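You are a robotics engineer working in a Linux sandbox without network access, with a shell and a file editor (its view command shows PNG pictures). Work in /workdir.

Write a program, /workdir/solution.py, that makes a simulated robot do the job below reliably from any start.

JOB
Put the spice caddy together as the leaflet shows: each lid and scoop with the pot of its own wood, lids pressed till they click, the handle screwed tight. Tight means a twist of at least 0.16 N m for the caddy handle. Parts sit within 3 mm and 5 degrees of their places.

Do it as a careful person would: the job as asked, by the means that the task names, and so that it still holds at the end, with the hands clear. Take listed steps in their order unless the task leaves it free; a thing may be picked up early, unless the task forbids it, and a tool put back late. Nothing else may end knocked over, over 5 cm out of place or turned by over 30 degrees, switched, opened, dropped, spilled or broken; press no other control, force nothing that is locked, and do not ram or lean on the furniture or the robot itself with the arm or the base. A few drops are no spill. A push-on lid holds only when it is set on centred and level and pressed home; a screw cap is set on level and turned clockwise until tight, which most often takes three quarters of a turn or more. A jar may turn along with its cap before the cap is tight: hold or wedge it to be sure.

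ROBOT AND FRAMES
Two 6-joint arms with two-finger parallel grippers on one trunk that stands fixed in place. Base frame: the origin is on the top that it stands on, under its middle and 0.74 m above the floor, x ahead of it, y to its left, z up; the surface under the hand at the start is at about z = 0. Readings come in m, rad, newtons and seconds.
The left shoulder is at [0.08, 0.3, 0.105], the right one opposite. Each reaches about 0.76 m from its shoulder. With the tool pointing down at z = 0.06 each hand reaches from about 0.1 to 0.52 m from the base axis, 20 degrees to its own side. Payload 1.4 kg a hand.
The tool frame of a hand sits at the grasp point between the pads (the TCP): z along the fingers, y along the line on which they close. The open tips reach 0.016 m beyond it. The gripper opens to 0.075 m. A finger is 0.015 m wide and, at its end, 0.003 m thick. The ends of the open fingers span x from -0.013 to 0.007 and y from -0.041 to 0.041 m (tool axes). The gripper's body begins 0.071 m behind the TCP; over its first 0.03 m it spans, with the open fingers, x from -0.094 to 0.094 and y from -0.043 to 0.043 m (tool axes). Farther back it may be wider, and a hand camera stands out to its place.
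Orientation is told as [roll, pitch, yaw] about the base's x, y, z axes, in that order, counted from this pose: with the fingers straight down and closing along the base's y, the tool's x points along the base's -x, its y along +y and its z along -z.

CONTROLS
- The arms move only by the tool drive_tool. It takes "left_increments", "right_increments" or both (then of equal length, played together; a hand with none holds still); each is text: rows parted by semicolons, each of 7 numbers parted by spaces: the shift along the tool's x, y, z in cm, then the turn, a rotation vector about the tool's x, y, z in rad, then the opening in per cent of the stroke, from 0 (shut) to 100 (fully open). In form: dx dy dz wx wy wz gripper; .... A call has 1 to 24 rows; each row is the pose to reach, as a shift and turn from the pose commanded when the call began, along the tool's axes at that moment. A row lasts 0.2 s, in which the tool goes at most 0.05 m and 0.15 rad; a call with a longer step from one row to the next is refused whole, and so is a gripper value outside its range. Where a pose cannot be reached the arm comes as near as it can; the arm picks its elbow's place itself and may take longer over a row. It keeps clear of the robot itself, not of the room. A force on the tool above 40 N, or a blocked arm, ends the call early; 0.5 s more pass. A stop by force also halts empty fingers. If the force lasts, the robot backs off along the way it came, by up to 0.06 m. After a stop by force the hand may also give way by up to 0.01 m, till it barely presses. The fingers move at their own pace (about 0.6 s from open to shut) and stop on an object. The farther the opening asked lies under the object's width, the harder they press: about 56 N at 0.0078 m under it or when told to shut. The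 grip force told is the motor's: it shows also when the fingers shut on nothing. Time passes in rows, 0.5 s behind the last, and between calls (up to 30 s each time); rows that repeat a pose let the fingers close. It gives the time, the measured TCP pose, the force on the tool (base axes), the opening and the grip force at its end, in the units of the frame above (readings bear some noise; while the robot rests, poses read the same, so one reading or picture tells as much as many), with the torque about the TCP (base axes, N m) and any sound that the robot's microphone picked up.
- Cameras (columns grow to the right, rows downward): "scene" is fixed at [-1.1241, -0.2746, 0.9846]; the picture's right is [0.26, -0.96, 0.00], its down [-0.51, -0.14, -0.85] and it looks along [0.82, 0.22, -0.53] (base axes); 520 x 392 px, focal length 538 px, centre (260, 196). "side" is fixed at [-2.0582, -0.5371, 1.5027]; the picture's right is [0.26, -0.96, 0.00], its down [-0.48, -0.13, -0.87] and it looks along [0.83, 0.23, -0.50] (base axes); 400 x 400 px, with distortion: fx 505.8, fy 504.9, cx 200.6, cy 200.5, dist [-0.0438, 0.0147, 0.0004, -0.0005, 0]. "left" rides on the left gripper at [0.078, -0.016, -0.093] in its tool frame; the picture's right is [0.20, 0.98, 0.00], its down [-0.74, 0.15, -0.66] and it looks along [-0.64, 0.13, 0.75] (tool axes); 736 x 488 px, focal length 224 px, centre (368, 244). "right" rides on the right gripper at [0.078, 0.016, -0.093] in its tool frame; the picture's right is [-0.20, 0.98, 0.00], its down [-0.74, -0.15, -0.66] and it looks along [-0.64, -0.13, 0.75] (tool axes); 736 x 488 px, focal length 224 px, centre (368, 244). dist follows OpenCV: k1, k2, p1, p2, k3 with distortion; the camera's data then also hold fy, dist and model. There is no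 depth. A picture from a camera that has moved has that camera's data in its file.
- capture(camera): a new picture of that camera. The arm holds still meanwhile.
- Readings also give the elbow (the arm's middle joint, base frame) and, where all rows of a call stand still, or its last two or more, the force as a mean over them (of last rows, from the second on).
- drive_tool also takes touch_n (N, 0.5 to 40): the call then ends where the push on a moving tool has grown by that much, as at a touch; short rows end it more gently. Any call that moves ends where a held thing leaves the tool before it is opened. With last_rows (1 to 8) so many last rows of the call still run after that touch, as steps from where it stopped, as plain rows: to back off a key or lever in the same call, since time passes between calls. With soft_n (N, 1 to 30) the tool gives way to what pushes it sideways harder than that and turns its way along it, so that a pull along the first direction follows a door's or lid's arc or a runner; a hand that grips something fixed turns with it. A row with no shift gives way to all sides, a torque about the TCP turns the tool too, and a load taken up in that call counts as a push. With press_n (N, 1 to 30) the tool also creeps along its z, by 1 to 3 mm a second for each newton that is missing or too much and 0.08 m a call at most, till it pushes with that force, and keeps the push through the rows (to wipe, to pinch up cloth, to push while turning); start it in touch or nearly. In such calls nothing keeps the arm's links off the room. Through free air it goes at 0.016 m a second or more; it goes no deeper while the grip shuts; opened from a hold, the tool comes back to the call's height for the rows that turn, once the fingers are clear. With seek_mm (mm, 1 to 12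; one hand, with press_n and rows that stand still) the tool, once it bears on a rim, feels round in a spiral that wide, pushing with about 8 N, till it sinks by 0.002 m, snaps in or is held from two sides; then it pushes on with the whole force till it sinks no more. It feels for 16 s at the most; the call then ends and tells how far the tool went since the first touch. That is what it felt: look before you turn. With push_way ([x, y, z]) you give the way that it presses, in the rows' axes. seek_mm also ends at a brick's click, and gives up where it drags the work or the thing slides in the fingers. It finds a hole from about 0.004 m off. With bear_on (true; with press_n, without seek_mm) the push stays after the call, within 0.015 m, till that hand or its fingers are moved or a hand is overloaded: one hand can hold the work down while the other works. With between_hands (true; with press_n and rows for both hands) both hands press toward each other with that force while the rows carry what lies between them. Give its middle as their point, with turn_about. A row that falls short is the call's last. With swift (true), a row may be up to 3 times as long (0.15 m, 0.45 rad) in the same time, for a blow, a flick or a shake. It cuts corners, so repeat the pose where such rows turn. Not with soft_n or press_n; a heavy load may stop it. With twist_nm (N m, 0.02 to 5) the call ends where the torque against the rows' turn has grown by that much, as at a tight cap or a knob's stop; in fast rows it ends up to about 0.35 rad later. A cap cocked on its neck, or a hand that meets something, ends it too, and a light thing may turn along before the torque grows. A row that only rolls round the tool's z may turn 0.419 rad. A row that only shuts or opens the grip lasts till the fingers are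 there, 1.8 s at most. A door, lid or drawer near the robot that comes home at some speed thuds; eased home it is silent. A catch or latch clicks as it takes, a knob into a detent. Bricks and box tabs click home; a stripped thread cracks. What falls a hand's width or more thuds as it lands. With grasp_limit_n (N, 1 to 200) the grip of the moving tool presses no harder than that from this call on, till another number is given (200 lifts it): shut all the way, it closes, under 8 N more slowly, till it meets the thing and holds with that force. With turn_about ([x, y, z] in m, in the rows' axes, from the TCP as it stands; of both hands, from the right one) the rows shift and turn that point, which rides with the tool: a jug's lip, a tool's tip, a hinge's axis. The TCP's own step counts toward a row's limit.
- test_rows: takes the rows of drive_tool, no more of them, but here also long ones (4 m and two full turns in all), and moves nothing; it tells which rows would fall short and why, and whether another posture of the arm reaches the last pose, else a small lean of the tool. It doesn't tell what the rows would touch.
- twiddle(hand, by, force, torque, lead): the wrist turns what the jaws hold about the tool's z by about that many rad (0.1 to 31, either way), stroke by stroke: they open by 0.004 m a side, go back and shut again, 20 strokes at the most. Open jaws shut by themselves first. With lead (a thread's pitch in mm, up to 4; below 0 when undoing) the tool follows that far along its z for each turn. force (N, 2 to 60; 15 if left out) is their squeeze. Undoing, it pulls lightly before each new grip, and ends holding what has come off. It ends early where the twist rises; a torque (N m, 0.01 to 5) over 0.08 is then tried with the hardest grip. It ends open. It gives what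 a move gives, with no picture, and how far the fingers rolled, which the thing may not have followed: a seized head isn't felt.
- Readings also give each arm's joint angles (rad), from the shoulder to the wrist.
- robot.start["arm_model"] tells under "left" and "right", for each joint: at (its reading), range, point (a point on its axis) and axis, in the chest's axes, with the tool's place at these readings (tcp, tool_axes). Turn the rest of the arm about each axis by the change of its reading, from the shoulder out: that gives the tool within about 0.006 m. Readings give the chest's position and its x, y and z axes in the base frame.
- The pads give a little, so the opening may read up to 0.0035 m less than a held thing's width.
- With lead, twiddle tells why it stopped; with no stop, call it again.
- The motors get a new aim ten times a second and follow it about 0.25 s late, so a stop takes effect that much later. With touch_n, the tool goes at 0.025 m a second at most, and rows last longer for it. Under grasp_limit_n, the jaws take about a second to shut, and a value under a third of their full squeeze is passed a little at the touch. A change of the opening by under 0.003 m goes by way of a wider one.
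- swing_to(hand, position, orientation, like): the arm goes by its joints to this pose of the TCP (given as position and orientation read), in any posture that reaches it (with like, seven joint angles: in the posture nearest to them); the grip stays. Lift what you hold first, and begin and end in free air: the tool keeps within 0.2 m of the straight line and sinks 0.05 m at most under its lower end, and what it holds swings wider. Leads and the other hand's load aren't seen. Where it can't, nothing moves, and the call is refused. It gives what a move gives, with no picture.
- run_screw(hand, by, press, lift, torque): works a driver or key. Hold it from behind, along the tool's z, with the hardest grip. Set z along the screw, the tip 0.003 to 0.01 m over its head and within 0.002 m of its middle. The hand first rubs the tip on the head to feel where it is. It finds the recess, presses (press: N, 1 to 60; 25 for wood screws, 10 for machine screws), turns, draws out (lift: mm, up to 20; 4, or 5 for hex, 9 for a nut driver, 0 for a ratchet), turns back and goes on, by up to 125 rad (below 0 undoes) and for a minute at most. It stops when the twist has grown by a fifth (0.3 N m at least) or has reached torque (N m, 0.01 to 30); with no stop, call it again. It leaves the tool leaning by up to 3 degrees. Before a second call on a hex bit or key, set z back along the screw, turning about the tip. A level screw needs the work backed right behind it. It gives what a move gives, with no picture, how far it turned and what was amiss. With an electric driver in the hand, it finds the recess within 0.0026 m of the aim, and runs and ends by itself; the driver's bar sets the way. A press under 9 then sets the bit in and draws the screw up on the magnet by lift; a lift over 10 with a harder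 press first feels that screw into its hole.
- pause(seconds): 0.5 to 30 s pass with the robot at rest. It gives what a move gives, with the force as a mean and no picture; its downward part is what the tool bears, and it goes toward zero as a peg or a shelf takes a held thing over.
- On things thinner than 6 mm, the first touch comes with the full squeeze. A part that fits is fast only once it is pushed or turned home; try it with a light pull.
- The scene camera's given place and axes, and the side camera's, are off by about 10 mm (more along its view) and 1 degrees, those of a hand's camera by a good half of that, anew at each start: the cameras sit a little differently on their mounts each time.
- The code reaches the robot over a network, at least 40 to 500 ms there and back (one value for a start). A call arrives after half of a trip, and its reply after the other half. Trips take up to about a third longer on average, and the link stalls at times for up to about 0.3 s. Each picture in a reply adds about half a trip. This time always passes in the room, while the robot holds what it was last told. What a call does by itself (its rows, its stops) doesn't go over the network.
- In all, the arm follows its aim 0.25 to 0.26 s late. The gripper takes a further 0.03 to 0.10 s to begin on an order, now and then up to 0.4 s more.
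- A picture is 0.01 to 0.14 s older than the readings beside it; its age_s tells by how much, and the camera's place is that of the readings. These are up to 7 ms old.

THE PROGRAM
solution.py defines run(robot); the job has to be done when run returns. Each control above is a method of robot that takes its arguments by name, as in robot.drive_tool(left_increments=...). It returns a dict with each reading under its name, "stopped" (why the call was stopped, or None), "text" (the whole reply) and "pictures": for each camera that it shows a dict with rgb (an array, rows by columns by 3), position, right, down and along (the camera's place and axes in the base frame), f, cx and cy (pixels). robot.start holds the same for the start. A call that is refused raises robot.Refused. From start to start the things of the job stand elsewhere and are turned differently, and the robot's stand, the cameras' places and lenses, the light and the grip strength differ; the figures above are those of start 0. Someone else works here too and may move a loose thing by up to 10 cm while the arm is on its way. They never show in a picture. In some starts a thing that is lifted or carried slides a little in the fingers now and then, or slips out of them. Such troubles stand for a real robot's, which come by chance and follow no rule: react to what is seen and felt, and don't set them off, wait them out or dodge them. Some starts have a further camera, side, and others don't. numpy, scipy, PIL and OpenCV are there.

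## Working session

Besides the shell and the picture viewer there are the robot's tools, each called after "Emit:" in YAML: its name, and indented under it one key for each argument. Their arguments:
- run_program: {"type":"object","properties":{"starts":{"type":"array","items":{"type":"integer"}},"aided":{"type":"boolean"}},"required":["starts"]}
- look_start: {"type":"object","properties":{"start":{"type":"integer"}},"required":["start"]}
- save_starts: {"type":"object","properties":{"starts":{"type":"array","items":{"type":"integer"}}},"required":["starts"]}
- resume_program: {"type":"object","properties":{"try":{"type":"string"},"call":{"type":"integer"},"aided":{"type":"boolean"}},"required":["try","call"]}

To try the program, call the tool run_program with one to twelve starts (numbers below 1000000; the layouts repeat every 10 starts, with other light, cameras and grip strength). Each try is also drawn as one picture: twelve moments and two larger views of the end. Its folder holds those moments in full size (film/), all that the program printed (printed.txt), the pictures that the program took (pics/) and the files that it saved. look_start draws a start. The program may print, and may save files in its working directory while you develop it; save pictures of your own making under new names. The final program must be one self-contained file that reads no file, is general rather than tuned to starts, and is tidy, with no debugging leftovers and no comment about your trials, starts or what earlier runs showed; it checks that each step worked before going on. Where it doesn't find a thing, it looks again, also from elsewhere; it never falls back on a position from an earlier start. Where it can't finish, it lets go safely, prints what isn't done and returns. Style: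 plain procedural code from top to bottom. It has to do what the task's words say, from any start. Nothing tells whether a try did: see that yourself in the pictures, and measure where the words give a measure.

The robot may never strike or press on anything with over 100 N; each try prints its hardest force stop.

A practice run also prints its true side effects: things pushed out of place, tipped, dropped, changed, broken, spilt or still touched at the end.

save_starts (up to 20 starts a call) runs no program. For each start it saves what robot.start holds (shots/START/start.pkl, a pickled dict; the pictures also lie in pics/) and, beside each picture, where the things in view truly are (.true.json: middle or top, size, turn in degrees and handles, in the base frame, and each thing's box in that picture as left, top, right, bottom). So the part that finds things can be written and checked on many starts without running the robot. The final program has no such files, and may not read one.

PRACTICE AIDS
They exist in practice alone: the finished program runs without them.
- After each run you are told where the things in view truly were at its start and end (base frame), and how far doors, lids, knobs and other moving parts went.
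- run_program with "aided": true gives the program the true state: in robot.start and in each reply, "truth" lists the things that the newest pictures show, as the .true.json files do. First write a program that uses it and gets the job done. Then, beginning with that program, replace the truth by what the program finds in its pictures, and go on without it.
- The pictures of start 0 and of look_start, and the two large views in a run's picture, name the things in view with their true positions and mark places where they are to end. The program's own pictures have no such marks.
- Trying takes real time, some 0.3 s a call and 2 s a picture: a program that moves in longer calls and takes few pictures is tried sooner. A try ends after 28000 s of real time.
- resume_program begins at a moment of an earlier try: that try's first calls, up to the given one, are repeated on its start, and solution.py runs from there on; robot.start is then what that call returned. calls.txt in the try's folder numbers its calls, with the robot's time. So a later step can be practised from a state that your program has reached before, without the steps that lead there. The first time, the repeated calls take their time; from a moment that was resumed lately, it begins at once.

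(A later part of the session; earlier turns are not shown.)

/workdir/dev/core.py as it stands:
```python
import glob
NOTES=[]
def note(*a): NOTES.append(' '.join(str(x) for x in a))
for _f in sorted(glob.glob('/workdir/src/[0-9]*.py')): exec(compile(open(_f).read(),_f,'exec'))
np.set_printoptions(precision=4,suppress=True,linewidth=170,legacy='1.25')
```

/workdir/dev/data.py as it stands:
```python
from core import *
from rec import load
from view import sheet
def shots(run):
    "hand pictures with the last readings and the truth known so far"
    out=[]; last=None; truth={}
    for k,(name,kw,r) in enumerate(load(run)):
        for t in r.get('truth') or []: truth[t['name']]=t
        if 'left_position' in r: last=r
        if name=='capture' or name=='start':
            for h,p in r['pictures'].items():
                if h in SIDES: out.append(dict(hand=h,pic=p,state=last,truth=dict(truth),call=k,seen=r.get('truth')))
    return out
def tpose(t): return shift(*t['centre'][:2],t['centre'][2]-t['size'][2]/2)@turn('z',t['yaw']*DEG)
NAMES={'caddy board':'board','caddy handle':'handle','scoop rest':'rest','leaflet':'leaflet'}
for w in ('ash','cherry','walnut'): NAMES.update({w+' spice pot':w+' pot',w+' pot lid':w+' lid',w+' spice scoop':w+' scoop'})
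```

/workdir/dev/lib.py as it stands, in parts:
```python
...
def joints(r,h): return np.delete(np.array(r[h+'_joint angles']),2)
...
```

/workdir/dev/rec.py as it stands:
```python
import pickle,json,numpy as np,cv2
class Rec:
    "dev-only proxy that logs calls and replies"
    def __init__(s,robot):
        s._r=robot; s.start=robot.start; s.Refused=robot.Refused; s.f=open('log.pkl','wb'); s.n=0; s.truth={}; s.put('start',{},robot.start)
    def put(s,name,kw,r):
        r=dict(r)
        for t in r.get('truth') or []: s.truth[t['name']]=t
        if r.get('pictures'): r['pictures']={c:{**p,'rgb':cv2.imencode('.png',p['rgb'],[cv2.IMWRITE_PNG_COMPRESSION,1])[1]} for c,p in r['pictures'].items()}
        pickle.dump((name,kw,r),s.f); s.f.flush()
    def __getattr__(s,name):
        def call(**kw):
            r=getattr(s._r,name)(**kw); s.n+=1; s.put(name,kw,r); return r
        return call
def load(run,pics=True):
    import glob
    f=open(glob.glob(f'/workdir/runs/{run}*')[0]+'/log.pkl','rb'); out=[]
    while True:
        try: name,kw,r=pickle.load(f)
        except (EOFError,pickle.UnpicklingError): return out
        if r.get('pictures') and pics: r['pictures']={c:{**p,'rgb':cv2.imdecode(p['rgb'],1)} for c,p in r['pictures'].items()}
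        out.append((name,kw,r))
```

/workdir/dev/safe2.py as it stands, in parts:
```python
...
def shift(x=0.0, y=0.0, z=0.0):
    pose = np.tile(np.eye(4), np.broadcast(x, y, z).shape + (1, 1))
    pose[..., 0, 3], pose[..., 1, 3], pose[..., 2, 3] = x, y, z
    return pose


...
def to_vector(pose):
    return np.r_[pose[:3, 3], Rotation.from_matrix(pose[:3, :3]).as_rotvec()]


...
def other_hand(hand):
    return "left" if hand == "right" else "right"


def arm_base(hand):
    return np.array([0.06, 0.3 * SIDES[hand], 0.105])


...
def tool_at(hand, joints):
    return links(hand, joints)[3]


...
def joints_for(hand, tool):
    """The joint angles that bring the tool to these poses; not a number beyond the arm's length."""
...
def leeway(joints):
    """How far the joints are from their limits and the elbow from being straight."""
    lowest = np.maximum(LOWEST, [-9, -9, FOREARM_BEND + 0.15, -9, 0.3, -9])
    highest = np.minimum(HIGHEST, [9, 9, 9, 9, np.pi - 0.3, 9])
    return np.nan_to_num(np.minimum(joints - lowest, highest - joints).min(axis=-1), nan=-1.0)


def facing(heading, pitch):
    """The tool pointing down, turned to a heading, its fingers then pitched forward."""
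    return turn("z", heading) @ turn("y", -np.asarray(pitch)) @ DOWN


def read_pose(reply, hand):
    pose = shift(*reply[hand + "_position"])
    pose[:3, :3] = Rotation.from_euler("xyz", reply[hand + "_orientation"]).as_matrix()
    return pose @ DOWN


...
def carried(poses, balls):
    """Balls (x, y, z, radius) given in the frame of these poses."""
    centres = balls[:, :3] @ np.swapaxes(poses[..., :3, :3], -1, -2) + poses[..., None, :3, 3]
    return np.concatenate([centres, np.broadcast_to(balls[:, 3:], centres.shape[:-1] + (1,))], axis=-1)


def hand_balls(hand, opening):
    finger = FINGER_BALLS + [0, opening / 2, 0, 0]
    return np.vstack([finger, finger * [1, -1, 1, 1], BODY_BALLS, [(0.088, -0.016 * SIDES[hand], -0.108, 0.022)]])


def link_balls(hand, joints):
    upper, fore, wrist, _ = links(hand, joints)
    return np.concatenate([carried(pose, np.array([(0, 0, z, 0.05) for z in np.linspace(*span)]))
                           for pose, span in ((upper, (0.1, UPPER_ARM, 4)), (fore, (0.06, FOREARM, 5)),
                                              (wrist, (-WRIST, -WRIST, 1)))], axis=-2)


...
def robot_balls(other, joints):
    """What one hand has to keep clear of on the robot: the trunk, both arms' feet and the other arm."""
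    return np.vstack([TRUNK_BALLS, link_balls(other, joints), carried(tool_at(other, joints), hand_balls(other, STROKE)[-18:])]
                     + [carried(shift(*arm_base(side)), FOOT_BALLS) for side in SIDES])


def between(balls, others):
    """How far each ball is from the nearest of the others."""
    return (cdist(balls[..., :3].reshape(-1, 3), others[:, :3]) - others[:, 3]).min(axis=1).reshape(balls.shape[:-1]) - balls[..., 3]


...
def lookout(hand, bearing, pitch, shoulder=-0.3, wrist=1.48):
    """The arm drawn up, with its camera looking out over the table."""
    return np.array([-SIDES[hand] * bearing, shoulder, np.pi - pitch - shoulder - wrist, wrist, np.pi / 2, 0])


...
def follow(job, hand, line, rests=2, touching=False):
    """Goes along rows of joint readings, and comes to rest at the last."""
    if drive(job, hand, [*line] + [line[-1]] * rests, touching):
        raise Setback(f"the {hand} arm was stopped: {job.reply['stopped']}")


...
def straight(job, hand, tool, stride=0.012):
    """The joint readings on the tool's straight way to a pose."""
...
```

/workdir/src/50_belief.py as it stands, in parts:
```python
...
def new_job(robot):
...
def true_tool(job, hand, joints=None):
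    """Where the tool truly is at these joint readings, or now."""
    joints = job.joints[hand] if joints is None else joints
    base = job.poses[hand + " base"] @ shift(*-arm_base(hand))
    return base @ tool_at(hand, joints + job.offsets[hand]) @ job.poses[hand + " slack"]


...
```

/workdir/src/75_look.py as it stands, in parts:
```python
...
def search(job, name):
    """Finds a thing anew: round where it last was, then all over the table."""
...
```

```bash
cd /workdir; awk '$1>=24 && $1<=40' runs/030_start121/notes.txt | grep -E "drive|travel" | cut -c1-150; awk '$1>=187 && $1<=199' runs/030_start121/notes.txt | grep -E "drive|travel" | cut -c1-150; cd dev; cat > t9.py <<'E'
from replay import *
L=load('030_start121',False)
for n,h in ((36,'right'),(197,'left')):
    r=L[n][2]; t=r['text']; print([l for l in t.split('\n') if not l.startswith(('left_','right_','chest'))]); q=joints_for(h,read_pose(r,h)); print(q/DEG,r[h+'_position'])
    hb=carried(tool_at(h,q),hand_balls(h,.05)); g=between(hb,carried(shift(*arm_base(h)),FOOT_BALLS)); g2=between(hb,TRUNK_BALLS); lb=link_balls(h,q); print(g.min(),g.argmin(),g2.min(),g2.argmin(),between(hb,lb[:4]).min(),between(hb,lb[4:8]).min())
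E
python t9.py
```

```text
24 travel left 2 [-50. -17. 102.  85.  90.   0.]
25 drive l 5  miss [-2.  -1.3 -1.6] F [0.3, 1.5, 1.6] 0.0749  
25 travel right 2 [ 73. -36. 152.  19.  98.   7.]
26 drive r 11  miss [ 1.4 -2.4  2.7] F [1.3, 0.6, 0.5] 0.0499  
28 drive r 13  miss [-0.8 -4.4  6.5] F [0.0, 0.0, 0.5] 0.0499  
29 drive r 14  miss [-3.  -8.9 18.4] F [0.1, 0.1, 1.2] 0.0499  
31 drive r 20  miss [ -5.1 -12.8  28.2] F [1.2, 0.3, 1.2] 0.0499  
33 drive r 25  miss [ -6.8 -15.9  36. ] F [0.0, -0.6, 1.1] 0.0499  
35 drive r 25  miss [ -6.8 -15.8  35.9] F [-0.4, -0.1, 0.5] 0.0499  
37 drive r 25  miss [ -6.8 -15.9  35.8] F [0.0, -0.6, 1.5] 0.0499  
38 drive r 1  miss [-0.1 -0.2 -1.6] F [0.7, -0.6, 0.2] 0.0  
39 drive r 2  miss [-1.5  0.5 -0.3] F [0.9, -1.2, -0.2] 0.0  
40 drive r 1  miss [-1.3  0.4 -0.7] F [0.3, 1.3, 0.1] 0.0503  
187 travel right 2 [-20. -17. 102.  85.  90.   0.]
188 drive r 13  miss [-0.4  2.1 -1.2] F [-1.2, 1.5, -2.3] 0.0746  
188 travel left 2 [81. 38. 65. 56. 88. -4.]
190 drive l 35  miss [2.5 2.  1.8] F [-0.4, 4.1, -0.7] 0.0501  
192 drive l 9  miss [ 0.7 -1.6  2.5] F [1.2, -0.9, 1.4] 0.0501  
193 drive l 7  miss [ 0.4  0.5 -0.9] F [0.2, 0.3, 2.2] 0.0501  
195 drive l 6  miss [0.  1.6 0.6] F [-0.3, 0.8, -0.4] 0.0501  
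196 drive l 6  miss [0.1 3.3 8.5] F [-0.7, 1.5, 1.1] 0.0501  
197 drive l 6  miss [0.1 3.3 8.5] F [-0.6, 0.9, 0.0] 0.0501  
198 drive l 6  miss [0.  3.4 8.4] F [-0.3, 1.3, 0.5] 0.0501  
199 drive l 1  miss [-1.1 -0.2 -0.3] F [-0.6, 2.3, 0.2] 0.0  
['time_s: 75.5', "right hand out of reach, approached as far as the arm can: row 2 (row 2: the arm would meet the robot's body; short by 0.003 m and 0.0 rad)", "right joints allow a turn about the tool's z of: [2.094, 0.0]"]
[ 72.3786 -33.992  152.9931  15.8036  97.9587   6.378 ] [0.1545, -0.0626, 0.0578]
0.038431414264979875 67 0.057942683228823275 24 0.1115364740010498 0.02188129147150599
['time_s: 418.4', "left hand out of reach, approached as far as the arm can: row 2 (row 2: the arm would meet the robot's body; short by 0.004 m and 0.0 rad)", "left joints allow a turn about the tool's z of: [0.0, -2.094]"]
[81.0565 39.7312 69.9851 48.4146 88.0957 -3.7375] [0.1333, -0.1829, 0.0424]
0.256211440980591 67 0.04875015767741105 67 0.19135262340490897 0.009580982028517086
```

```bash
cd /workdir/dev; export OMP_NUM_THREADS=1 OPENBLAS_NUM_THREADS=1; cat > t9.py <<'E'
from replay import *
import re
for d in sorted(glob.glob('/workdir/runs/02[2468]_*')+glob.glob('/workdir/runs/0[23][09]_*')):
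    try: L=load(os.path.basename(d),False)
    except Exception as e: continue
    seen=set()
    for i,(n,k,r) in enumerate(L):
        m=re.search(r'(left|right) hand out of reach[^\n]*\(([^)]*)\)',r.get('text',''))
        if m:
            h=m[1]; q=joints_for(h,read_pose(r,h)); key=(h,i//15)
            if key in seen: continue
            seen.add(key); print(os.path.basename(d),i,h[0],m[2][:75],(q/DEG).round(),np.round(r[h+'_position'],2))
E
python t9.py
```

```text
022_start56 474 r 1 is at the shoulder [ 17.  17.  64.  85.  85. -23.] [ 0.39 -0.2   0.21]
022_start59 516 r row 1: the arm would meet the other arm; short by 0.009 m and 0.105 rad [83. 31. 35. 81. 89.  2.] [0.11 0.15 0.26]
028_start106 446 r 1 is at the shoulder [-17.  13.  68.  85.  90.   2.] [ 0.37 -0.39  0.22]
029_start111 28 r row 8: the arm would meet the robot's body; short by 0.004 m and 0.0 rad [ 74. -33. 153.  16.  99.   7.] [ 0.15 -0.06  0.06]
030_start121 28 r row 8: the arm would meet the robot's body; short by 0.003 m and 0.0 rad [ 72. -34. 153.  16.  98.   6.] [ 0.15 -0.06  0.06]
030_start121 31 r row 2: the arm would meet the robot's body; short by 0.003 m and 0.0 rad [ 72. -34. 153.  16.  98.   6.] [ 0.15 -0.06  0.06]
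030_start121 196 l row 2: the arm would meet the robot's body; short by 0.005 m and 0.0 rad [81. 40. 70. 48. 88. -4.] [ 0.13 -0.18  0.04]
```

```bash
cd /workdir/dev; cat > probe.py <<'E'
from devrun import *
def probe(robot):
    job=new_job(robot); rng=np.random.default_rng(1); out=[]
    for hand in SIDES:
        b=-SIDES[hand]*job.joints[hand][0]; follow(job,hand,straight(job,hand,shift(*true_tool(job,hand)[:2,3],0.2)@facing(b,8*DEG),0.03),0); follow(job,hand,[lookout(hand,b,25*DEG)],0); follow(job,hand,[PARKED[hand]])
    while len(out)<900:
        hand=list(SIDES)[len(out)%2]; p=np.r_[rng.uniform(-.1,.35),rng.uniform(-.3,.55)*SIDES[hand],rng.uniform(.0,.12)]; b=np.arctan2(*(p-arm_base(hand))[1::-1])
        T=shift(*p)@facing(b+rng.uniform(-1.8,1.8),rng.uniform(-.7,1.)); q=joints_for(hand,T)
        if leeway(q)<.03: continue
        hb=carried(T,hand_balls(hand,.05)); lb=link_balls(hand,q); R=robot_balls(other_hand(hand),PARKED[other_hand(hand)])
        g=min(between(hb,R).min(),between(lb,TRUNK_BALLS).min()); g2=between(lb[6:],carried(shift(*arm_base(hand)),FOOT_BALLS)).min()
        if g<0 or min(g,g2)>.07 or (hb[:,2]-hb[:,3]).min()<-.003: continue
        q0=job.joints[hand]; T0=tool_at(hand,q0); way=[tool_at(hand,lookout(hand,b,15*DEG)),T]; 
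        rows='; '.join(' '.join('%.4f'%x for x in(*100*s[:3],*s[3:],66)) for s in [to_vector(inv(T0)@P) for P in way])
        try: t=robot.test_rows(**{hand+'_increments':rows})['text']
        except robot.Refused as e: t='REFUSED '+str(e)
        out.append((hand,q,t))
    pickle.dump(out,open('probe.pkl','wb'))
E
cat > /workdir/solution.py <<'E'
import sys; sys.path.insert(0,'/workdir/dev')
from probe import probe
def run(robot): probe(robot)
E
```

```text
(no output)
```

Emit:
run_program:
  starts: [121]
  aided: true

```text
start 121: the program ran to its end; ended at 241 s after 906 calls; force stops 0; side effects: none; picture: runs/031_start121/film.png
truly, at the start (base frame, m): caddy board middle [0.357, 0.199, 0.017], turned -91.0 degrees; ash spice pot middle [0.333, 0.426, 0.025], turned 156.0 degrees; ash spice scoop middle [0.17, -0.025, 0.007], turned -119.0 degrees; cherry spice pot middle [0.16, 0.487, 0.025], turned -161.0 degrees; cherry spice scoop middle [0.285, -0.256, 0.007], turned 140.0 degrees; walnut spice pot middle [0.215, 0.631, 0.025], turned 115.0 degrees; walnut spice scoop middle [0.223, 0.132, 0.007], turned 122.0 degrees; ash pot lid middle [0.564, -0.063, 0.016], turned -101.0 degrees; cherry pot lid middle [0.384, 0.013, 0.016], turned 116.0 degrees; walnut pot lid middle [0.488, -0.27, 0.016], turned -142.0 degrees; caddy handle middle [0.385, 0.544, 0.056], turned -165.0 degrees; leaflet middle [0.571, 0.304, 0.133], turned -92.0 degrees; oiled scoop middle [0.341, -0.543, 0.024], turned 0.0 degrees; scoop rest middle [0.266, -0.08, 0.007], turned -90.0 degrees; oiled scoop middle [0.341, -0.634, 0.024], turned 0.0 degrees; oiled scoop rest middle [0.336, -0.635, 0.007], turned -90.0 degrees
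truly, at the end (base frame, m): caddy board middle [0.357, 0.199, 0.017], turned -91.0 degrees; ash spice pot middle [0.333, 0.426, 0.025], turned 156.0 degrees; ash spice scoop middle [0.17, -0.025, 0.007], turned -119.0 degrees; cherry spice pot middle [0.16, 0.487, 0.025], turned -161.0 degrees; cherry spice scoop middle [0.285, -0.256, 0.007], turned 140.0 degrees; walnut spice pot middle [0.215, 0.631, 0.025], turned 115.0 degrees; walnut spice scoop middle [0.223, 0.132, 0.007], turned 122.0 degrees; ash pot lid middle [0.564, -0.063, 0.016], turned -101.0 degrees; cherry pot lid middle [0.384, 0.013, 0.016], turned 116.0 degrees; walnut pot lid middle [0.488, -0.27, 0.016], turned -142.0 degrees; caddy handle middle [0.385, 0.544, 0.056], turned -165.0 degrees; oiled spoon middle [0.158, -0.531, 0.02], turned 0.0 degrees; oiled scoop middle [0.341, -0.543, 0.024], turned 0.0 degrees; oiled spoon middle [0.158, -0.6, 0.02], turned 0.0 degrees; oiled spoon rest middle [0.162, -0.635, 0.007], turned -90.0 degrees; oiled scoop middle [0.341, -0.634, 0.024], turned 0.0 degrees
```

```bash
cd /workdir/dev; export OMP_NUM_THREADS=1 OPENBLAS_NUM_THREADS=1; cat > t9.py <<'E'
from replay import *
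import re,collections
O=pickle.load(open('../runs/031_start121/probe.pkl','rb'))
C=collections.Counter(re.sub(r'[-\d.]+','#',t)[:170] for h,q,t in O)
for k,v in C.most_common(12): print(v,repr(k))
E
python t9.py
```

```text
297 'every row is in reach'
227 'left hand would fall short: row #, # (row #: joint # at its end (# is at the shoulder); short by # m and # rad; another posture of the arm reaches the last pose)'
122 'right hand would fall short: row # (row #: joint # at its end (# is at the shoulder); short by # m and # rad; another posture of the arm reaches the last pose)'
94 'right hand would fall short: row #, # (row #: joint # at its end (# is at the shoulder); short by # m and # rad; another posture of the arm reaches the last pose)'
37 'left hand would fall short: row # (row #: joint # at its end (# is at the shoulder); short by # m and # rad; another posture of the arm reaches the last pose)'
21 'left hand would fall short: row #, # (row #: joint # at its end (# is at the shoulder); short by # m and # rad; no clear posture reaches the last pose from here; it does '
20 'right hand would fall short: row #, # (row #: joint # at its end (# is at the shoulder); short by # m and # rad; no clear posture reaches the last pose from here; it does'
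19 "left hand would fall short: row # (row #: the arm would meet the robot's body; short by # m and # rad; no clear posture reaches the last pose from here; it does with the "
17 "left hand would fall short: row # (row #: the arm would meet the robot's body; short by # m and # rad; no clear posture reaches the last pose from here)"
16 'right hand would fall short: row #, # (row #: joint # at its end (# is at the shoulder); short by # m and # rad; no clear posture reaches the last pose from here)'
12 "right hand would fall short: row # (row #: the arm would meet the robot's body; short by # m and # rad; no clear posture reaches the last pose from here; it does with the"
6 'left hand would fall short: row #, # (row #: joint # at its end (# is at the shoulder); short by # m and # rad; no clear posture reaches the last pose from here)'
```

```bash
cd /workdir/dev; export OMP_NUM_THREADS=1 OPENBLAS_NUM_THREADS=1; cat > t9.py <<'E'
from replay import *
O=pickle.load(open('../runs/031_start121/probe.pkl','rb')); rows=[]
for h,q,t in O:
    T=tool_at(h,q); hb=carried(T,hand_balls(h,.05)); lb=link_balls(h,q); foot=carried(shift(*arm_base(h)),FOOT_BALLS); of=carried(shift(*arm_base(other_hand(h))),FOOT_BALLS)
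    groups=dict(fing=hb[:50],body=hb[50:65],cam=hb[65:],fore=lb[4:9],wrist=lb[9:])
    f={a+'-'+b:between(x,y).min()*1e3 for a,x in groups.items() for b,y in dict(trunk=TRUNK_BALLS[:2],mast=TRUNK_BALLS[2:],col=foot[:4],plate=foot[4:],ocol=of).items()}
    rows.append(('no clear' in t,h,q,T[:3,3],f))
print(sum(r[0] for r in rows),len(rows))
keys=list(rows[0][4]); ok=[r for r in rows if not r[0]]; bad=[r for r in rows if r[0]]
lo={k:np.percentile([r[4][k] for r in ok],0.3) for k in keys}; print({k:round(v) for k,v in lo.items() if v<80})
for r in bad[::2]:
    print(r[1][0],(r[2]/DEG).round().astype(int),(r[3]*100).round().astype(int),{k:round(v) for k,v in sorted(r[4].items(),key=lambda x:x[1])[:3]})
E
python t9.py
```

```text
119 900
{'fing-trunk': 1, 'fing-mast': 8, 'fing-col': 13, 'fing-plate': 22, 'fing-ocol': 15, 'body-trunk': 13, 'body-mast': 7, 'body-col': 11, 'body-plate': 62, 'body-ocol': 22, 'cam-trunk': 6, 'cam-mast': 4, 'cam-col': 2, 'cam-plate': 22, 'cam-ocol': 15, 'fore-mast': 3, 'fore-col': 10, 'wrist-trunk': 40, 'wrist-mast': 9, 'wrist-col': 17, 'wrist-ocol': 51}
l [-79  14 126  78  87   4] [ 9 40  5] {'fing-plate': 21, 'cam-col': 39, 'fing-col': 39}
r [129 -20 149  58 105 -65] [  5 -16   2] {'fing-plate': 7, 'fing-col': 28, 'body-col': 35}
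l [ 93   2 134  70 104 -26] [11 19  4] {'fore-mast': 7, 'fing-plate': 12, 'wrist-mast': 20}
l [125 -32 156  60  47 -96] [-7 26  2] {'cam-plate': 7, 'wrist-col': 10, 'fing-col': 15}
r [-38 -38 152  60  77 -65] [ 15 -37   2] {'fing-col': 8, 'body-col': 11, 'wrist-col': 19}
r [ 80 -53 163  38 116  35] [ 14 -16   2] {'fore-col': -8, 'wrist-col': -2, 'cam-col': 7}
l [ 86  39  76  33 117  35] [ 15 -22   5] {'fing-ocol': 8, 'body-ocol': 15, 'fore-mast': 32}
l [ 92  40  63  61 105  45] [  6 -18   6] {'fing-ocol': 4, 'body-ocol': 6, 'fore-mast': 8}
r [-113  -17  131   86   82   20] [  7 -38  10] {'fing-col': 2, 'body-col': 26, 'cam-col': 43}
l [-66 -47 158  48 126  57] [ 5 45  3] {'wrist-col': 6, 'fore-col': 13, 'body-col': 18}
r [ 83  38  68  50  72 -36] [ 9 20  7] {'body-ocol': 5, 'fing-ocol': 10, 'fore-mast': 50}
r [119  -4 134  74 109 -38] [  8 -17   7] {'fore-mast': 12, 'body-trunk': 33, 'fing-trunk': 33}
r [127 -48 146  67 122  63] [  3 -17   8] {'body-col': 8, 'cam-col': 18, 'fing-col': 18}
l [112 -33 146  66  69 -88] [-1 19  4] {'fing-plate': 19, 'fing-col': 21, 'body-col': 27}
l [-123   -8  136   85   70   28] [ 9 39  9] {'fing-col': 5, 'body-col': 19, 'cam-col': 54}
r [-128  -34  147   65  111   86] [ -3 -39   4] {'fing-col': 19, 'body-col': 24, 'wrist-col': 34}
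l [-62 -24 138  69  95 -62] [ 7 44  7] {'fing-col': 35, 'fing-plate': 37, 'body-col': 41}
r [ 90 -35 148  57 112  64] [  9 -16   4] {'fing-plate': 24, 'body-col': 35, 'fing-col': 36}
r [145  -2 134  80  78  19] [ -3 -30   7] {'fing-col': 3, 'body-col': 36, 'cam-col': 39}
r [-52 -37 156  51  45 -75] [ 21 -35   3] {'cam-plate': 6, 'wrist-col': 19, 'fore-col': 27}
r [ 95 -24 142  60  93  49] [  2 -17   4] {'fing-plate': 19, 'fing-trunk': 36, 'fing-col': 42}
r [169  -8 139  79 108 -28] [  1 -22   8] {'fing-col': 4, 'body-col': 19, 'cam-col': 28}
r [125  27 110  76  76  20] [ -9 -18   3] {'fore-mast': 5, 'wrist-mast': 24, 'body-trunk': 31}
r [-100  -15  142   70   73   46] [ 12 -40   6] {'fing-col': 20, 'fing-plate': 28, 'body-col': 31}
r [ -3 -10 129  83  98 -19] [ 15 -34  10] {'fing-col': 18, 'cam-col': 27, 'body-col': 43}
r [ 88  40  58  71  85 -26] [ 8 15  8] {'body-ocol': 22, 'fore-mast': 27, 'fing-ocol': 32}
l [-68 -37 145  74 112  95] [ 8 41  5] {'fing-col': 1, 'body-col': 9, 'fing-plate': 16}
l [  9 -22 147  59  84  51] [16 23  2] {'fing-col': 23, 'body-col': 30, 'fing-plate': 31}
r [-52 -34 148  57 113  68] [ 13 -43   4] {'fing-plate': 21, 'body-col': 35, 'fing-col': 36}
l [-116   -1  139   73   68   32] [10 41  6] {'fing-col': 22, 'fing-plate': 25, 'body-col': 36}
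l [133   7 142  65  78  18] [-2 28  2] {'fing-col': 0, 'fing-plate': 12, 'cam-col': 15}
l [-90   3 124  78  85  10] [ 8 43  7] {'cam-col': 46, 'fing-plate': 47, 'fing-col': 54}
l [112 -12 130  62  90  -9] [ 0 14  6] {'cam-col': 4, 'body-mast': 7, 'fing-trunk': 13}
l [ 62 -33 133  82  91 -26] [12 24 10] {'fing-col': 4, 'cam-col': 6, 'body-col': 11}
r [-129  -15  135   82  104  -31] [ -3 -32   9] {'fing-col': 10, 'body-col': 22, 'cam-col': 35}
l [ 25 -15 135  86 104 -28] [14 33 10] {'fing-col': 0, 'body-col': 16, 'cam-col': 36}
r [-142   -4  134   70   76   34] [  1 -42   5] {'fing-plate': 28, 'fing-col': 48, 'body-col': 60}
l [ -5 -28 151  62  98 -55] [14 37  2] {'fing-col': 1, 'body-col': 8, 'fing-plate': 10}
r [-111  -32  146   59   81  -53] [  0 -42   4] {'fing-plate': 13, 'cam-col': 26, 'fing-col': 31}
l [-71 -19 139  67  99 -50] [ 4 43  6] {'fing-plate': 26, 'fing-col': 33, 'body-col': 42}
l [126 -33 139  78 109 102] [ 0 20  7] {'fing-col': 14, 'body-col': 20, 'fing-plate': 40}
l [  -6  -34  136   84   59 -103] [17 26  9] {'fing-col': 8, 'body-col': 17, 'wrist-col': 57}
l [ 83  58  43  60 115  52] [ 16 -24   2] {'wrist-ocol': 5, 'fing-ocol': 6, 'body-ocol': 8}
l [ 91  31  97  13  54 -36] [ -3 -20   4] {'fore-mast': 2, 'fing-ocol': 27, 'body-ocol': 34}
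l [-84 -25 149  64  81  48] [13 38  3] {'fing-col': 2, 'fing-plate': 7, 'body-col': 9}
r [ 17 -10 139  72  66  46] [ 12 -18   7] {'fing-col': 30, 'fing-plate': 41, 'body-col': 41}
r [ 76 -10 136  84  73  27] [  1 -22   9] {'fing-col': 4, 'body-col': 18, 'cam-col': 49}
r [81 50 58 76 81 64] [ 6 14  2] {'fing-ocol': 22, 'body-ocol': 51, 'fore-mast': 52}
l [-66 -35 137  78 109  92] [10 41  8] {'fing-col': 13, 'body-col': 21, 'fing-plate': 47}
l [134  -1 134  78  90  -1] [ 1 24  6] {'cam-col': 3, 'fing-col': 13, 'fing-plate': 28}
r [ 85 -24 143  63  83  76] [  1 -16   5] {'fing-plate': 30, 'fing-col': 41, 'body-col': 50}
l [ 48 -39 140  80  61 -92] [10 19  8] {'fing-col': 1, 'body-col': 5, 'wrist-col': 41}
r [119 -20 140  72  76  49] [ -5 -25   7] {'fing-col': 19, 'body-col': 28, 'fing-plate': 57}
l [-76 -31 152  55 116  82] [ 6 44  1] {'fing-plate': 5, 'fing-col': 27, 'wrist-col': 30}
r [ 17 -31 150  67 135 100] [ 19 -35   4] {'body-col': 21, 'wrist-col': 22, 'fing-col': 23}
l [-83 -20 142  71  76  45] [14 38  6] {'fing-col': 12, 'body-col': 23, 'fing-plate': 36}
r [ 72 -36 141  73 109  85] [ 11 -19   7] {'fing-col': 16, 'body-col': 20, 'fing-plate': 38}
l [ 45  -5 132  78  79  21] [ 9 20  7] {'fing-col': 18, 'fing-plate': 41, 'cam-col': 44}
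l [-47  -6 134  76 107 -33] [ 7 42  7] {'fing-col': 33, 'fing-plate': 39, 'cam-col': 42}
l [-52   5 131  76  87   4] [13 37  6] {'cam-col': 18, 'fing-plate': 25, 'fing-col': 27}
```

```bash
cd /workdir && ls && ls src dev && wc -l src/* && cat dev/wrap.sh dev/build.py dev/ed.py
```

```text
dev
pics
runs
shots
solution.py
src
start0
dev:
__pycache__
a.txt
acc.py
b.txt
bench.py
board0.pkl
build.py
bundle.py
cal0.py
cal1.pkl
cal1.py
cal2.py
cal3.py
check.py
col0.py
core.py
data.py
devrun.py
drops.py
e.py
ed.py
ep.py
fb.pkl.gz
fb.py
fb1.pkl
fb1.py
fb2.py
fb3.out
fb3.py
fing0.py
fing1.py
fit0.py
flip.py
fr0.py
fr1.py
fr2.py
grips.py
job20.pkl
job21.pkl
job22.pkl
job23.pkl
job24.pkl
job25.pkl
job26.pkl
job27.pkl
job28.pkl
job29.pkl
kin0.py
lay2.py
layouts.py
lib.py
map.py
mb.py
meas0.py
mkbench.py
mkfb.py
mkjobs.py
mont.py
moved.py
n.sh
obs20.pkl
obs21.pkl
obs22.pkl
obs23.pkl
obs24.pkl
obs25.pkl
obs26.pkl
obs27.pkl
obs28.pkl
obs29.pkl
ov.py
p.out
pics.py
plan0.py
probe.py
prof.py
rec.py
rel.py
replay.py
safe1.py
safe2.py
sb.py
sb1.py
sb2.py
shape2.py
shape3.py
shape4.py
shapefit.py
show.py
src_bak1
src_bak2
src_bak3
surv.py
surv2.py
sv.py
t1.py
t2.py
t3.py
t4.py
t5.py
t6.py
t7.py
t8.py
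t9.py
view.py
wrap.sh

src:
00_head.txt
10_frames.py
20_shapes.py
25_things.py
30_arm.py
40_fit.py
50_belief.py
60_find.py
70_move.py
75_look.py
80_grasp.py
90_job.py
95_run.py
    7 src/00_head.txt
   86 src/10_frames.py
   81 src/20_shapes.py
  108 src/25_things.py
   77 src/30_arm.py
  139 src/40_fit.py
  199 src/50_belief.py
  309 src/60_find.py
  246 src/70_move.py
  167 src/75_look.py
  136 src/80_grasp.py
  202 src/90_job.py
  233 src/95_run.py
 1990 total
#!/bin/bash
# wrap.sh [most] [run call] : make solution.py the dev wrapper
ck=None; [ -n "$2" ] && ck="('$2',$3)"
printf "import sys; sys.path.insert(0,'/workdir/dev')\nfrom devrun import whole\ndef run(robot): whole(robot,${1:-8},$ck)\n" > /workdir/solution.py
"python build.py [out] : concatenate src into one file, without the note(...) lines"
import glob,re,sys,ast
s=open('/workdir/src/00_head.txt').read()
for f in sorted(glob.glob('/workdir/src/[0-9]*.py')):
    s+=''.join(l for l in open(f) if not re.match(r'\s*note\(',l))
assert 'note(' not in s; ast.parse(s)
open(sys.argv[1] if len(sys.argv)>1 else '/workdir/solution.py','w').write(s); print(len(s.splitlines()),'lines')
def sub(f,a,b):
    f='/workdir/src/'+[x for x in __import__('os').listdir('/workdir/src') if x.startswith(str(f))][0]
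    s=open(f).read(); assert a in s,(f,a); open(f,'w').write(s.replace(a,b))
def cut(f,a,b,new=''):
    f='/workdir/src/'+[x for x in __import__('os').listdir('/workdir/src') if x.startswith(str(f))][0]
    s=open(f).read(); i=s.index(a); j=s.index(b,i) if b else len(s); open(f,'w').write(s[:i]+new+s[j:])
```

```bash
cd /workdir && cat src/00_head.txt src/10_frames* src/20_shapes* src/25_things* src/30_arm*
```

```text
"""Puts the spice caddy together: the handle screwed on, then the pots, their lids and the scoops.

The hand cameras survey the table, and the known shapes of the things are fitted to the edges in
the pictures. The same fits tell how far the arms' readings are off. Each part is looked at again
before it is taken, in the fingers, over its place and after it is let go; a step that does not
work out is tried anew.
"""
from contextlib import suppress
from itertools import product
from types import SimpleNamespace

import cv2
import numpy as np
from scipy.spatial import ConvexHull
from scipy.spatial.distance import cdist
from scipy.spatial.transform import Rotation

MM = 0.001
DEG = np.pi / 180
UP = np.array([0.0, 0.0, 1.0])
inv = np.linalg.inv
norm = np.linalg.norm


# ---------------------------------------------------------------- poses as 4 x 4 matrices

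def shift(x=0.0, y=0.0, z=0.0):
    pose = np.tile(np.eye(4), np.broadcast(x, y, z).shape + (1, 1))
    pose[..., 0, 3], pose[..., 1, 3], pose[..., 2, 3] = x, y, z
    return pose


def raised(pose, rise):
    return shift(z=rise) @ pose


def turn(axis, angle):
    """The turn about "x", "y" or "z"; an array of angles gives an array of poses."""
    i, j = {"x": (1, 2), "y": (2, 0), "z": (0, 1)}[axis]
    pose = np.tile(np.eye(4), np.shape(angle) + (1, 1))
    pose[..., i, i] = pose[..., j, j] = np.cos(angle)
    pose[..., j, i], pose[..., i, j] = np.sin(angle), -np.sin(angle)
    return pose


def to_pose(vector):
    """The pose of a shift and a rotation vector."""
    pose = shift(*vector[:3])
    pose[:3, :3] = cv2.Rodrigues(np.array(vector[3:], float))[0]
    return pose


def to_vector(pose):
    return np.r_[pose[:3, 3], Rotation.from_matrix(pose[:3, :3]).as_rotvec()]


def adjoint(pose):
    """Takes a small shift and turn from the pose's own axes into those it is given in."""
    axes = pose[:3, :3]
    return np.block([[axes, np.cross(pose[:3, 3], axes.T).T], [np.zeros((3, 3)), axes]])


def doubt(across, up, tilt, spin):
    """The covariance of a pose."""
    return np.diag(np.square([across, across, up, tilt, tilt, spin]))


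def apply(pose, points):
    return np.asarray(points) @ pose[:3, :3].T + pose[:3, 3]


def unit(vectors):
    return vectors / np.maximum(norm(vectors, axis=-1, keepdims=True), 1e-12)


def dot(a, b):
    return np.sum(a * b, axis=-1)


def yaw_of(pose):
    return np.arctan2(pose[1, 0], pose[0, 0])


def tilt_of(pose):
    return np.arccos(np.clip(pose[2, 2], -1, 1))


def subdivide(line, step):
    """The corners of a line with points put in between, at most step apart."""
    line = np.array(line, float)
    pieces = [np.linspace(a, b, max(1, int(np.ceil(norm(b - a) / step))), endpoint=False)
              for a, b in zip(line, line[1:])]
    return np.vstack(pieces + [line[-1:]])


# ---------------------------------------------------------------- the shapes of things
# A shape has edges to fit to pictures, convex pieces that hide what lies behind them, and
# blocks (x, y, z, half length, half width, rounding, half height) to keep clear of.

OUTER, INNER = 1, -1


def edge_set(start, end, face, other, rim=0):
    """Edges between two faces. A rim shows as a step from a lit face to a shaded one."""
    count = len(start)
    return {"at": (start + end) / 2, "along": end - start, "face": np.broadcast_to(face, (count, 3)),
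            "other": np.broadcast_to(other, (count, 3)), "rim": np.full(count, rim)}


def skin_edges(rings):
    """The convex edges of a skin laid over a stack of closed rings."""
    ahead = np.roll(rings, -1, axis=1)
    normal = unit(np.cross(ahead[1:] - rings[:-1], rings[1:] - ahead[:-1]))
    middle = (rings[1:] + rings[:-1] + ahead[1:] + ahead[:-1]) / 4
    sets = []
    for group in ((rings[1:-1], ahead[1:-1], normal[:-1], normal[1:], middle[1:]),
                  (rings[:-1], rings[1:], np.roll(normal, 1, axis=1), normal, middle)):
        start, end, face, other, beyond = (part.reshape(-1, 3) for part in group)
        keep = (dot(face, unit(beyond - start)) < -1e-3) & (norm(end - start, axis=1) > 1e-5)
        sets.append(edge_set(start[keep], end[keep], face[keep], other[keep]))
    return sets


def rim_edges(ring, side):
    """The rim of a level face, counter-clockwise: round the face (OUTER) or a hollow in it (INNER)."""
    ahead = np.roll(ring, -1, axis=0)
    return edge_set(ring, ahead, UP, unit(np.cross(ahead - ring, UP)) * side, side)


def convex(points):
    hull = ConvexHull(np.reshape(points, (-1, 3)))
    points = hull.points[hull.vertices]
    middle = (points.min(axis=0) + points.max(axis=0)) / 2
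    return {"points": points, "planes": np.unique(hull.equations.round(6), axis=0),
            "middle": middle, "radius": norm(points - middle, axis=1).max()}


def shape(edge_sets, pieces, blocks, **more):
    edges = {key: np.concatenate([edges[key] for edges in edge_sets]) for key in edge_sets[0]}
    return dict(more, edges=edges, pieces=[convex(piece) for piece in pieces], blocks=np.array(blocks, float) * MM)


def circle(radius, z, x=0.0, y=0.0, count=60):
    angle = np.arange(count) * 2 * np.pi / count
    return np.c_[x + radius * np.cos(angle), y + radius * np.sin(angle), np.full(count, z)] * MM


def oblong(half_x, half_y, z, x=0.0, y=0.0, rounding=0.0, step=5.0):
    arc = np.linspace(0, np.pi / 2, 5 if rounding else 1)
    corners = [(x + sx * (half_x - rounding) + rounding * np.cos(a + k * np.pi / 2),
                y + sy * (half_y - rounding) + rounding * np.sin(a + k * np.pi / 2), z)
               for k, (sx, sy) in enumerate([(1, 1), (-1, 1), (-1, -1), (1, -1)]) for a in arc]
    return subdivide(corners + corners[:1], step)[:-1] * MM


def capped(rings):
    """A stack of rings with both its ends closed."""
    rings = np.array(rings)
    ends = rings.mean(axis=1, keepdims=True).repeat(rings.shape[1], axis=1)
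    return np.concatenate([ends[:1], rings, ends[-1:]])


def lathe(outline, x=0.0, y=0.0, count=60):
    """The rings of a (radius, height) outline."""
    return np.array([circle(r, z, x, y, count) for r, z in subdivide(outline, 3.0)])


def turned_shape(sections, rims=(), **more):
    """A part made on a lathe, from the outlines of its convex sections."""
    outline = list(dict.fromkeys(point for section in sections for point in section))
    pieces = [[circle(r, z, count=24) for r, z in section] for section in sections]
    blocks = [(0, 0, (s[0][1] + s[-1][1]) / 2, 0, 0, max(r for r, z in s), (s[-1][1] - s[0][1]) / 2)
              for s in sections]
    return shape(skin_edges(capped(lathe(outline))) + list(rims), pieces, blocks, round=True, **more)


def pot_shape(r):
    return turned_shape([[(r - 1.5, 0), (r, 1.5), (r, 49.7), (r - 0.3, 50)]],
                        [rim_edges(circle(r - 5.1, 50), INNER)], kind="pot")


def lid_shape(r):
    return turned_shape([[(r - 5.2, 0), (r - 5, 4.5)], [(r - 0.5, 4.5), (r, 5), (r, 10.7), (r - 2, 12.7)],
                         [(6.8, 12.7), (6.8, 19.3)], [(6.8, 19.3), (9.2, 22.1), (9.2, 30), (6.7, 32)]], kind="lid")


def handle_shape():
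    return turned_shape([[(12.4, 0), (13, 0.6), (13, 17.3), (7.9, 29.6)], [(7.9, 29.6), (7.4, 74.9)],
                         [(7.4, 74.9), (9.9, 83.3)], [(9.9, 83.3), (16, 90.2), (16, 104.3), (14.5, 106.9), (5.8, 112)]],
                        kind="handle")


def scoop_shape():
    cuts = subdivide([(-34.5, 2.6, 2.2, 8.1), (-33.7, 5, 1.1, 9.2), (-31, 8.4, 0.6, 9.7), (-26, 9, 0.6, 10.3),
                      (-20, 8.1, 0.6, 11), (-12, 6.3, 0.7, 12), (-4, 5.2, 0.5, 13), (1, 5.6, 0.4, 13.7),
                      (5, 8, 0.3, 14.2), (10, 12.1, 2.9, 14), (15, 14.2, 7.2, 14)], 2.5)
    stem = np.array([oblong(half, (top - foot) / 2, x, y=(top + foot) / 2, rounding=1.2, step=99)[:, [2, 0, 1]]
                     for x, half, foot, top in cuts])
    bowl = lathe([(4.6, 0), (8.5, 2), (11.2, 5), (14.2, 10), (15, 12), (15, 13.5), (13.7, 14)], 19.5, count=48)
    bowl_edges = [{key: value[edges["at"][:, 0] > 8 * MM] for key, value in edges.items()}
                  for edges in skin_edges(capped(bowl))]
    rims = [rim_edges(circle(12, 14, 19.5, count=36), INNER), rim_edges(circle(4.5, 10.2, PEG_X, count=16), INNER)]
    pieces = [stem[cuts[:, 0] <= -4], stem[(cuts[:, 0] >= -4) & (cuts[:, 0] <= 2)], stem[cuts[:, 0] >= 1], bowl[:, ::2]]
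    blocks = [(-24.5, 0, 5.5, 1, 0, 9, 5.5), (-7, 0, 6.5, 10, 0, 6, 6.5), (19.5, 0, 7, 0, 0, 15, 7)]
    return shape(skin_edges(capped(stem)[:-1]) + bowl_edges + rims, pieces, blocks, round=False, kind="scoop")


def board_shape():
    slab = capped([oblong(125, 84.6, z, rounding=11.8) for z in (1.1, BOARD_TOP)])
    edges, pieces = skin_edges(slab) + [rim_edges(slab[2], OUTER)], [slab]
    blocks = [(0, 0, SLOT_FLOOR / 2, 113, 72.6, 12, SLOT_FLOOR / 2), (0, 22.1, 10, 125, 62.5, 0, 10), (0, -79.7, 10, 120, 4.9, 0, 10),
              *[(x, SLOT_Y, 10, 3.7, 17.3, 0, 10) for x in (-120, -40, 40, 120)], (0, STUD_Y, 27, 0, 0, 4, 7)]
    for radius, x in WOODS.values():
        peg = capped(lathe([(2.4, BOARD_TOP), (2.4, 28.6), (1.4, 30)], x + PEG_X, SLOT_Y, 12))
        edges += skin_edges(peg) + [rim_edges(circle(radius + 0.6, BOARD_TOP, x, SOCKET_Y), INNER),
                                    rim_edges(oblong(36.3, 17.3, BOARD_TOP, x, SLOT_Y), INNER)]
        pieces.append(peg)
        blocks.append((x + PEG_X, SLOT_Y, 25, 0, 0, 2.4, 5))
    pieces.append(lathe([(4, BOARD_TOP), (4, 34)], 0, STUD_Y, 12))
    return shape(edges, pieces, blocks, round=False, kind="board")


def rest_shape():
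    rails = [capped([oblong(105, 6.5, z, y=y) for z in (0.5, 14)]) for y in (-19, 19)]
    bars = [[oblong(6, 13, z, x) for z in (0, 7)] for x in (-95, 95)]
    blocks = [(0, y, 7, 105, 6.5, 0, 7) for y in (-19, 19)] + [(x, 0, 3.5, 6, 13, 0, 3.5) for x in (-95, 95)]
    return shape(skin_edges(rails[0]) + skin_edges(rails[1]), rails + bars, blocks, round=False, kind="rest")


def leaflet_shape():
    """A card that leans back from its front edge, with a foot behind it."""
    slope = np.linspace((-95, 0), (59.5, 260.3), 27)
    card = np.array([oblong(212, 1, z, y=y, step=15) for y, z in slope])
    blocks = [(0, (y + 90) / 2, z + 10, 212, (96 - y) / 2, 0, 10) for y, z in slope[::2]]
    return shape(skin_edges(capped(card)), [card], blocks, round=False, kind="leaflet")


def fingers_shape(opening):
    """The fingers in the tool's frame, and the gripper's body as far as it hides things."""
    cuts = subdivide([(-40, 5.9, -55.8, 2.7, 19.3), (-11.7, 5.9, -29.9, 0.9, 7.5), (3.7, 5.8, -16, 0, 4.9),
                      (15.5, 5.7, -5, 0, 2.8)], 3.0)
    edges, pieces = [], [[oblong(53, 64, z, -41) for z in (-55, -75)], [oblong(55, 45, z, -41) for z in (-75, -150)]]
    for side in (1, -1):
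        rings = np.array([[(front, inner, z), (front, outer, z), (rear, min(outer, inner + 3), z), (rear, inner, z)]
                          for z, front, rear, inner, outer in np.vstack([[-62, 5.9, -76, 4, 28.5], cuts])])
        rings = (rings[:, ::side] * MM + [0, opening / 2, 0]) * [1, side, 1]
        edges += skin_edges(capped(rings[1:])[1:])
        pieces += [rings[rings[:, 0, 2] < -11 * MM], rings[rings[:, 0, 2] > -12 * MM]]
    return shape(edges, pieces, [], round=False, kind="fingers")


BOARD_TOP, SLOT_FLOOR, SOCKET_Y, STUD_Y, SLOT_Y, PEG_X = 20.0, 17.3, 46.3, -7.5, -57.6, -24.5
WOODS = {"ash": (28.0, -80.0), "cherry": (25.5, 0.0), "walnut": (23.0, 80.0)}

# The parts in the leaflet's order, with their places in the board's frame.
SHAPES = {"handle": handle_shape()}
PLACES = {"handle": shift(0, STUD_Y * MM, BOARD_TOP * MM)}
for kind, make, y, z in (("pot", pot_shape, SOCKET_Y, 12), ("lid", lid_shape, SOCKET_Y, 55.5),
                         ("scoop", lambda radius: scoop_shape(), SLOT_Y, SLOT_FLOOR)):
    for wood, (radius, x) in WOODS.items():
        SHAPES[f"{wood} {kind}"], PLACES[f"{wood} {kind}"] = make(radius), shift(x * MM, y * MM, z * MM)
SHAPES.update(board=board_shape(), rest=rest_shape(), leaflet=leaflet_shape())

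# The angles about its own y at which a fallen part may lie; for each, those at which it is let go so that it drops upright, or nearer to that.
RIGHTING = {"handle": {88: (0,)}, "pot": {90: (0, 20), 180: (110,)}, "lid": {127: (20, 50), 180: (115,)}, "scoop": {183: (83, 93)}}


def corners_of(form):
    return np.concatenate([piece["points"] for piece in form["pieces"]])


def resting_poses(name, angle=0):
    """The poses of a part on a level face, turned about its own y by so many degrees, at all headings."""
    pose = turn("y", angle * DEG)
    points = apply(pose, corners_of(SHAPES[name]))
    headings = np.arange(1 if SHAPES[name]["round"] and angle % 180 == 0 else 24) * 15 * DEG
    return turn("z", headings) @ shift(-(points[:, 0].min() + points[:, 0].max()) / 2, 0, -points[:, 2].min()) @ pose


def lie_of(name, pose):
    """The angle at which a part lies: zero if it is upright, though it may lean."""
    return min([0, *RIGHTING[SHAPES[name]["kind"]]], key=lambda angle: abs(angle * DEG - tilt_of(pose)))


# ---------------------------------------------------------------- the arms
# The six joints of an arm: base, shoulder, elbow, wrist pitch, wrist yaw and roll.

SIDES = {"left": 1, "right": -1}
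UPPER_ARM, FOREARM, FOREARM_BEND, WRIST = 0.264, np.hypot(0.245, 0.06), np.arctan2(0.06, 0.245), 0.074
LOWEST = np.array([-2.583, -1.536, 0.035, -1.536, 0.035, -2.059])
HIGHEST = np.array([3.019, 2.059, 3.054, 1.536, 3.107, 2.059])
DOWN = turn("y", np.pi)
TOOL = DOWN @ shift(0.044, 0, 0.1664)
STROKE = 75 * MM
NUDGES = np.vstack([np.zeros(6), 1e-5 * np.eye(6)])


def other_hand(hand):
    return "left" if hand == "right" else "right"


def arm_base(hand):
    return np.array([0.06, 0.3 * SIDES[hand], 0.105])


def links(hand, joints):
    """The poses of upper arm, forearm, wrist and tool at these joint angles."""
    side, q = SIDES[hand], np.moveaxis(np.asarray(joints, float), -1, 0)
    upper = shift(*arm_base(hand)) @ turn("z", -side * q[0]) @ shift(0.02) @ turn("y", q[1])
    fore = upper @ shift(z=UPPER_ARM) @ turn("y", q[2] - FOREARM_BEND)
    wrist = fore @ shift(z=FOREARM) @ turn("y", q[3] + FOREARM_BEND - np.pi)
    tool = wrist @ shift(z=-WRIST) @ turn("x", side * (q[4] - np.pi / 2)) @ turn("z", side * q[5]) @ TOOL
    return upper, fore, wrist, tool


def tool_at(hand, joints):
    return links(hand, joints)[3]


def levers_of(poses):
    """How a pose shifts and turns with each joint, from the poses that NUDGES of the joints give."""
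    origin = shift(*poses[0, :3, 3])
    return np.array([to_vector(inv(origin) @ pose @ inv(poses[0]) @ origin) for pose in poses[1:]]).T / NUDGES.max()


def joints_for(hand, tool):
    """The joint angles that bring the tool to these poses; not a number beyond the arm's length."""
    side, flange = SIDES[hand], tool @ inv(TOOL)
    x, y, z = np.moveaxis(flange[..., :3, 3] - arm_base(hand), -1, 0)
    bearing = np.arctan2(y, x)
    local = turn("z", -bearing) @ flange
    pitch = np.arctan2(local[..., 0, 2], local[..., 2, 2])
    yaw = np.arcsin(np.clip(-local[..., 1, 2], -1, 1))
    roll = np.arctan2(local[..., 1, 0], local[..., 1, 1])
    out, up = np.hypot(x, y) - 0.02 + WRIST * np.sin(pitch), z + WRIST * np.cos(pitch)
    cosine = (out ** 2 + up ** 2 - UPPER_ARM ** 2 - FOREARM ** 2) / (2 * UPPER_ARM * FOREARM)
    bend = np.arccos(np.where(np.abs(cosine) <= 1, cosine, np.nan))
    shoulder = np.arctan2(out, up) - np.arctan2(FOREARM * np.sin(bend), UPPER_ARM + FOREARM * np.cos(bend))
    elbow = bend + FOREARM_BEND
    return np.stack([-side * bearing, shoulder, elbow, pitch + np.pi - shoulder - elbow,
                     side * yaw + np.pi / 2, side * roll], axis=-1)


def leeway(joints):
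    """How far the joints are from their limits and the elbow from being straight."""
    lowest = np.maximum(LOWEST, [-9, -9, FOREARM_BEND + 0.15, -9, 0.3, -9])
    highest = np.minimum(HIGHEST, [9, 9, 9, 9, np.pi - 0.3, 9])
    return np.nan_to_num(np.minimum(joints - lowest, highest - joints).min(axis=-1), nan=-1.0)


def facing(heading, pitch):
    """The tool pointing down, turned to a heading, its fingers then pitched forward."""
    return turn("z", heading) @ turn("y", -np.asarray(pitch)) @ DOWN


def read_pose(reply, hand):
    pose = shift(*reply[hand + "_position"])
    pose[:3, :3] = Rotation.from_euler("xyz", reply[hand + "_orientation"]).as_matrix()
    return pose @ DOWN
```

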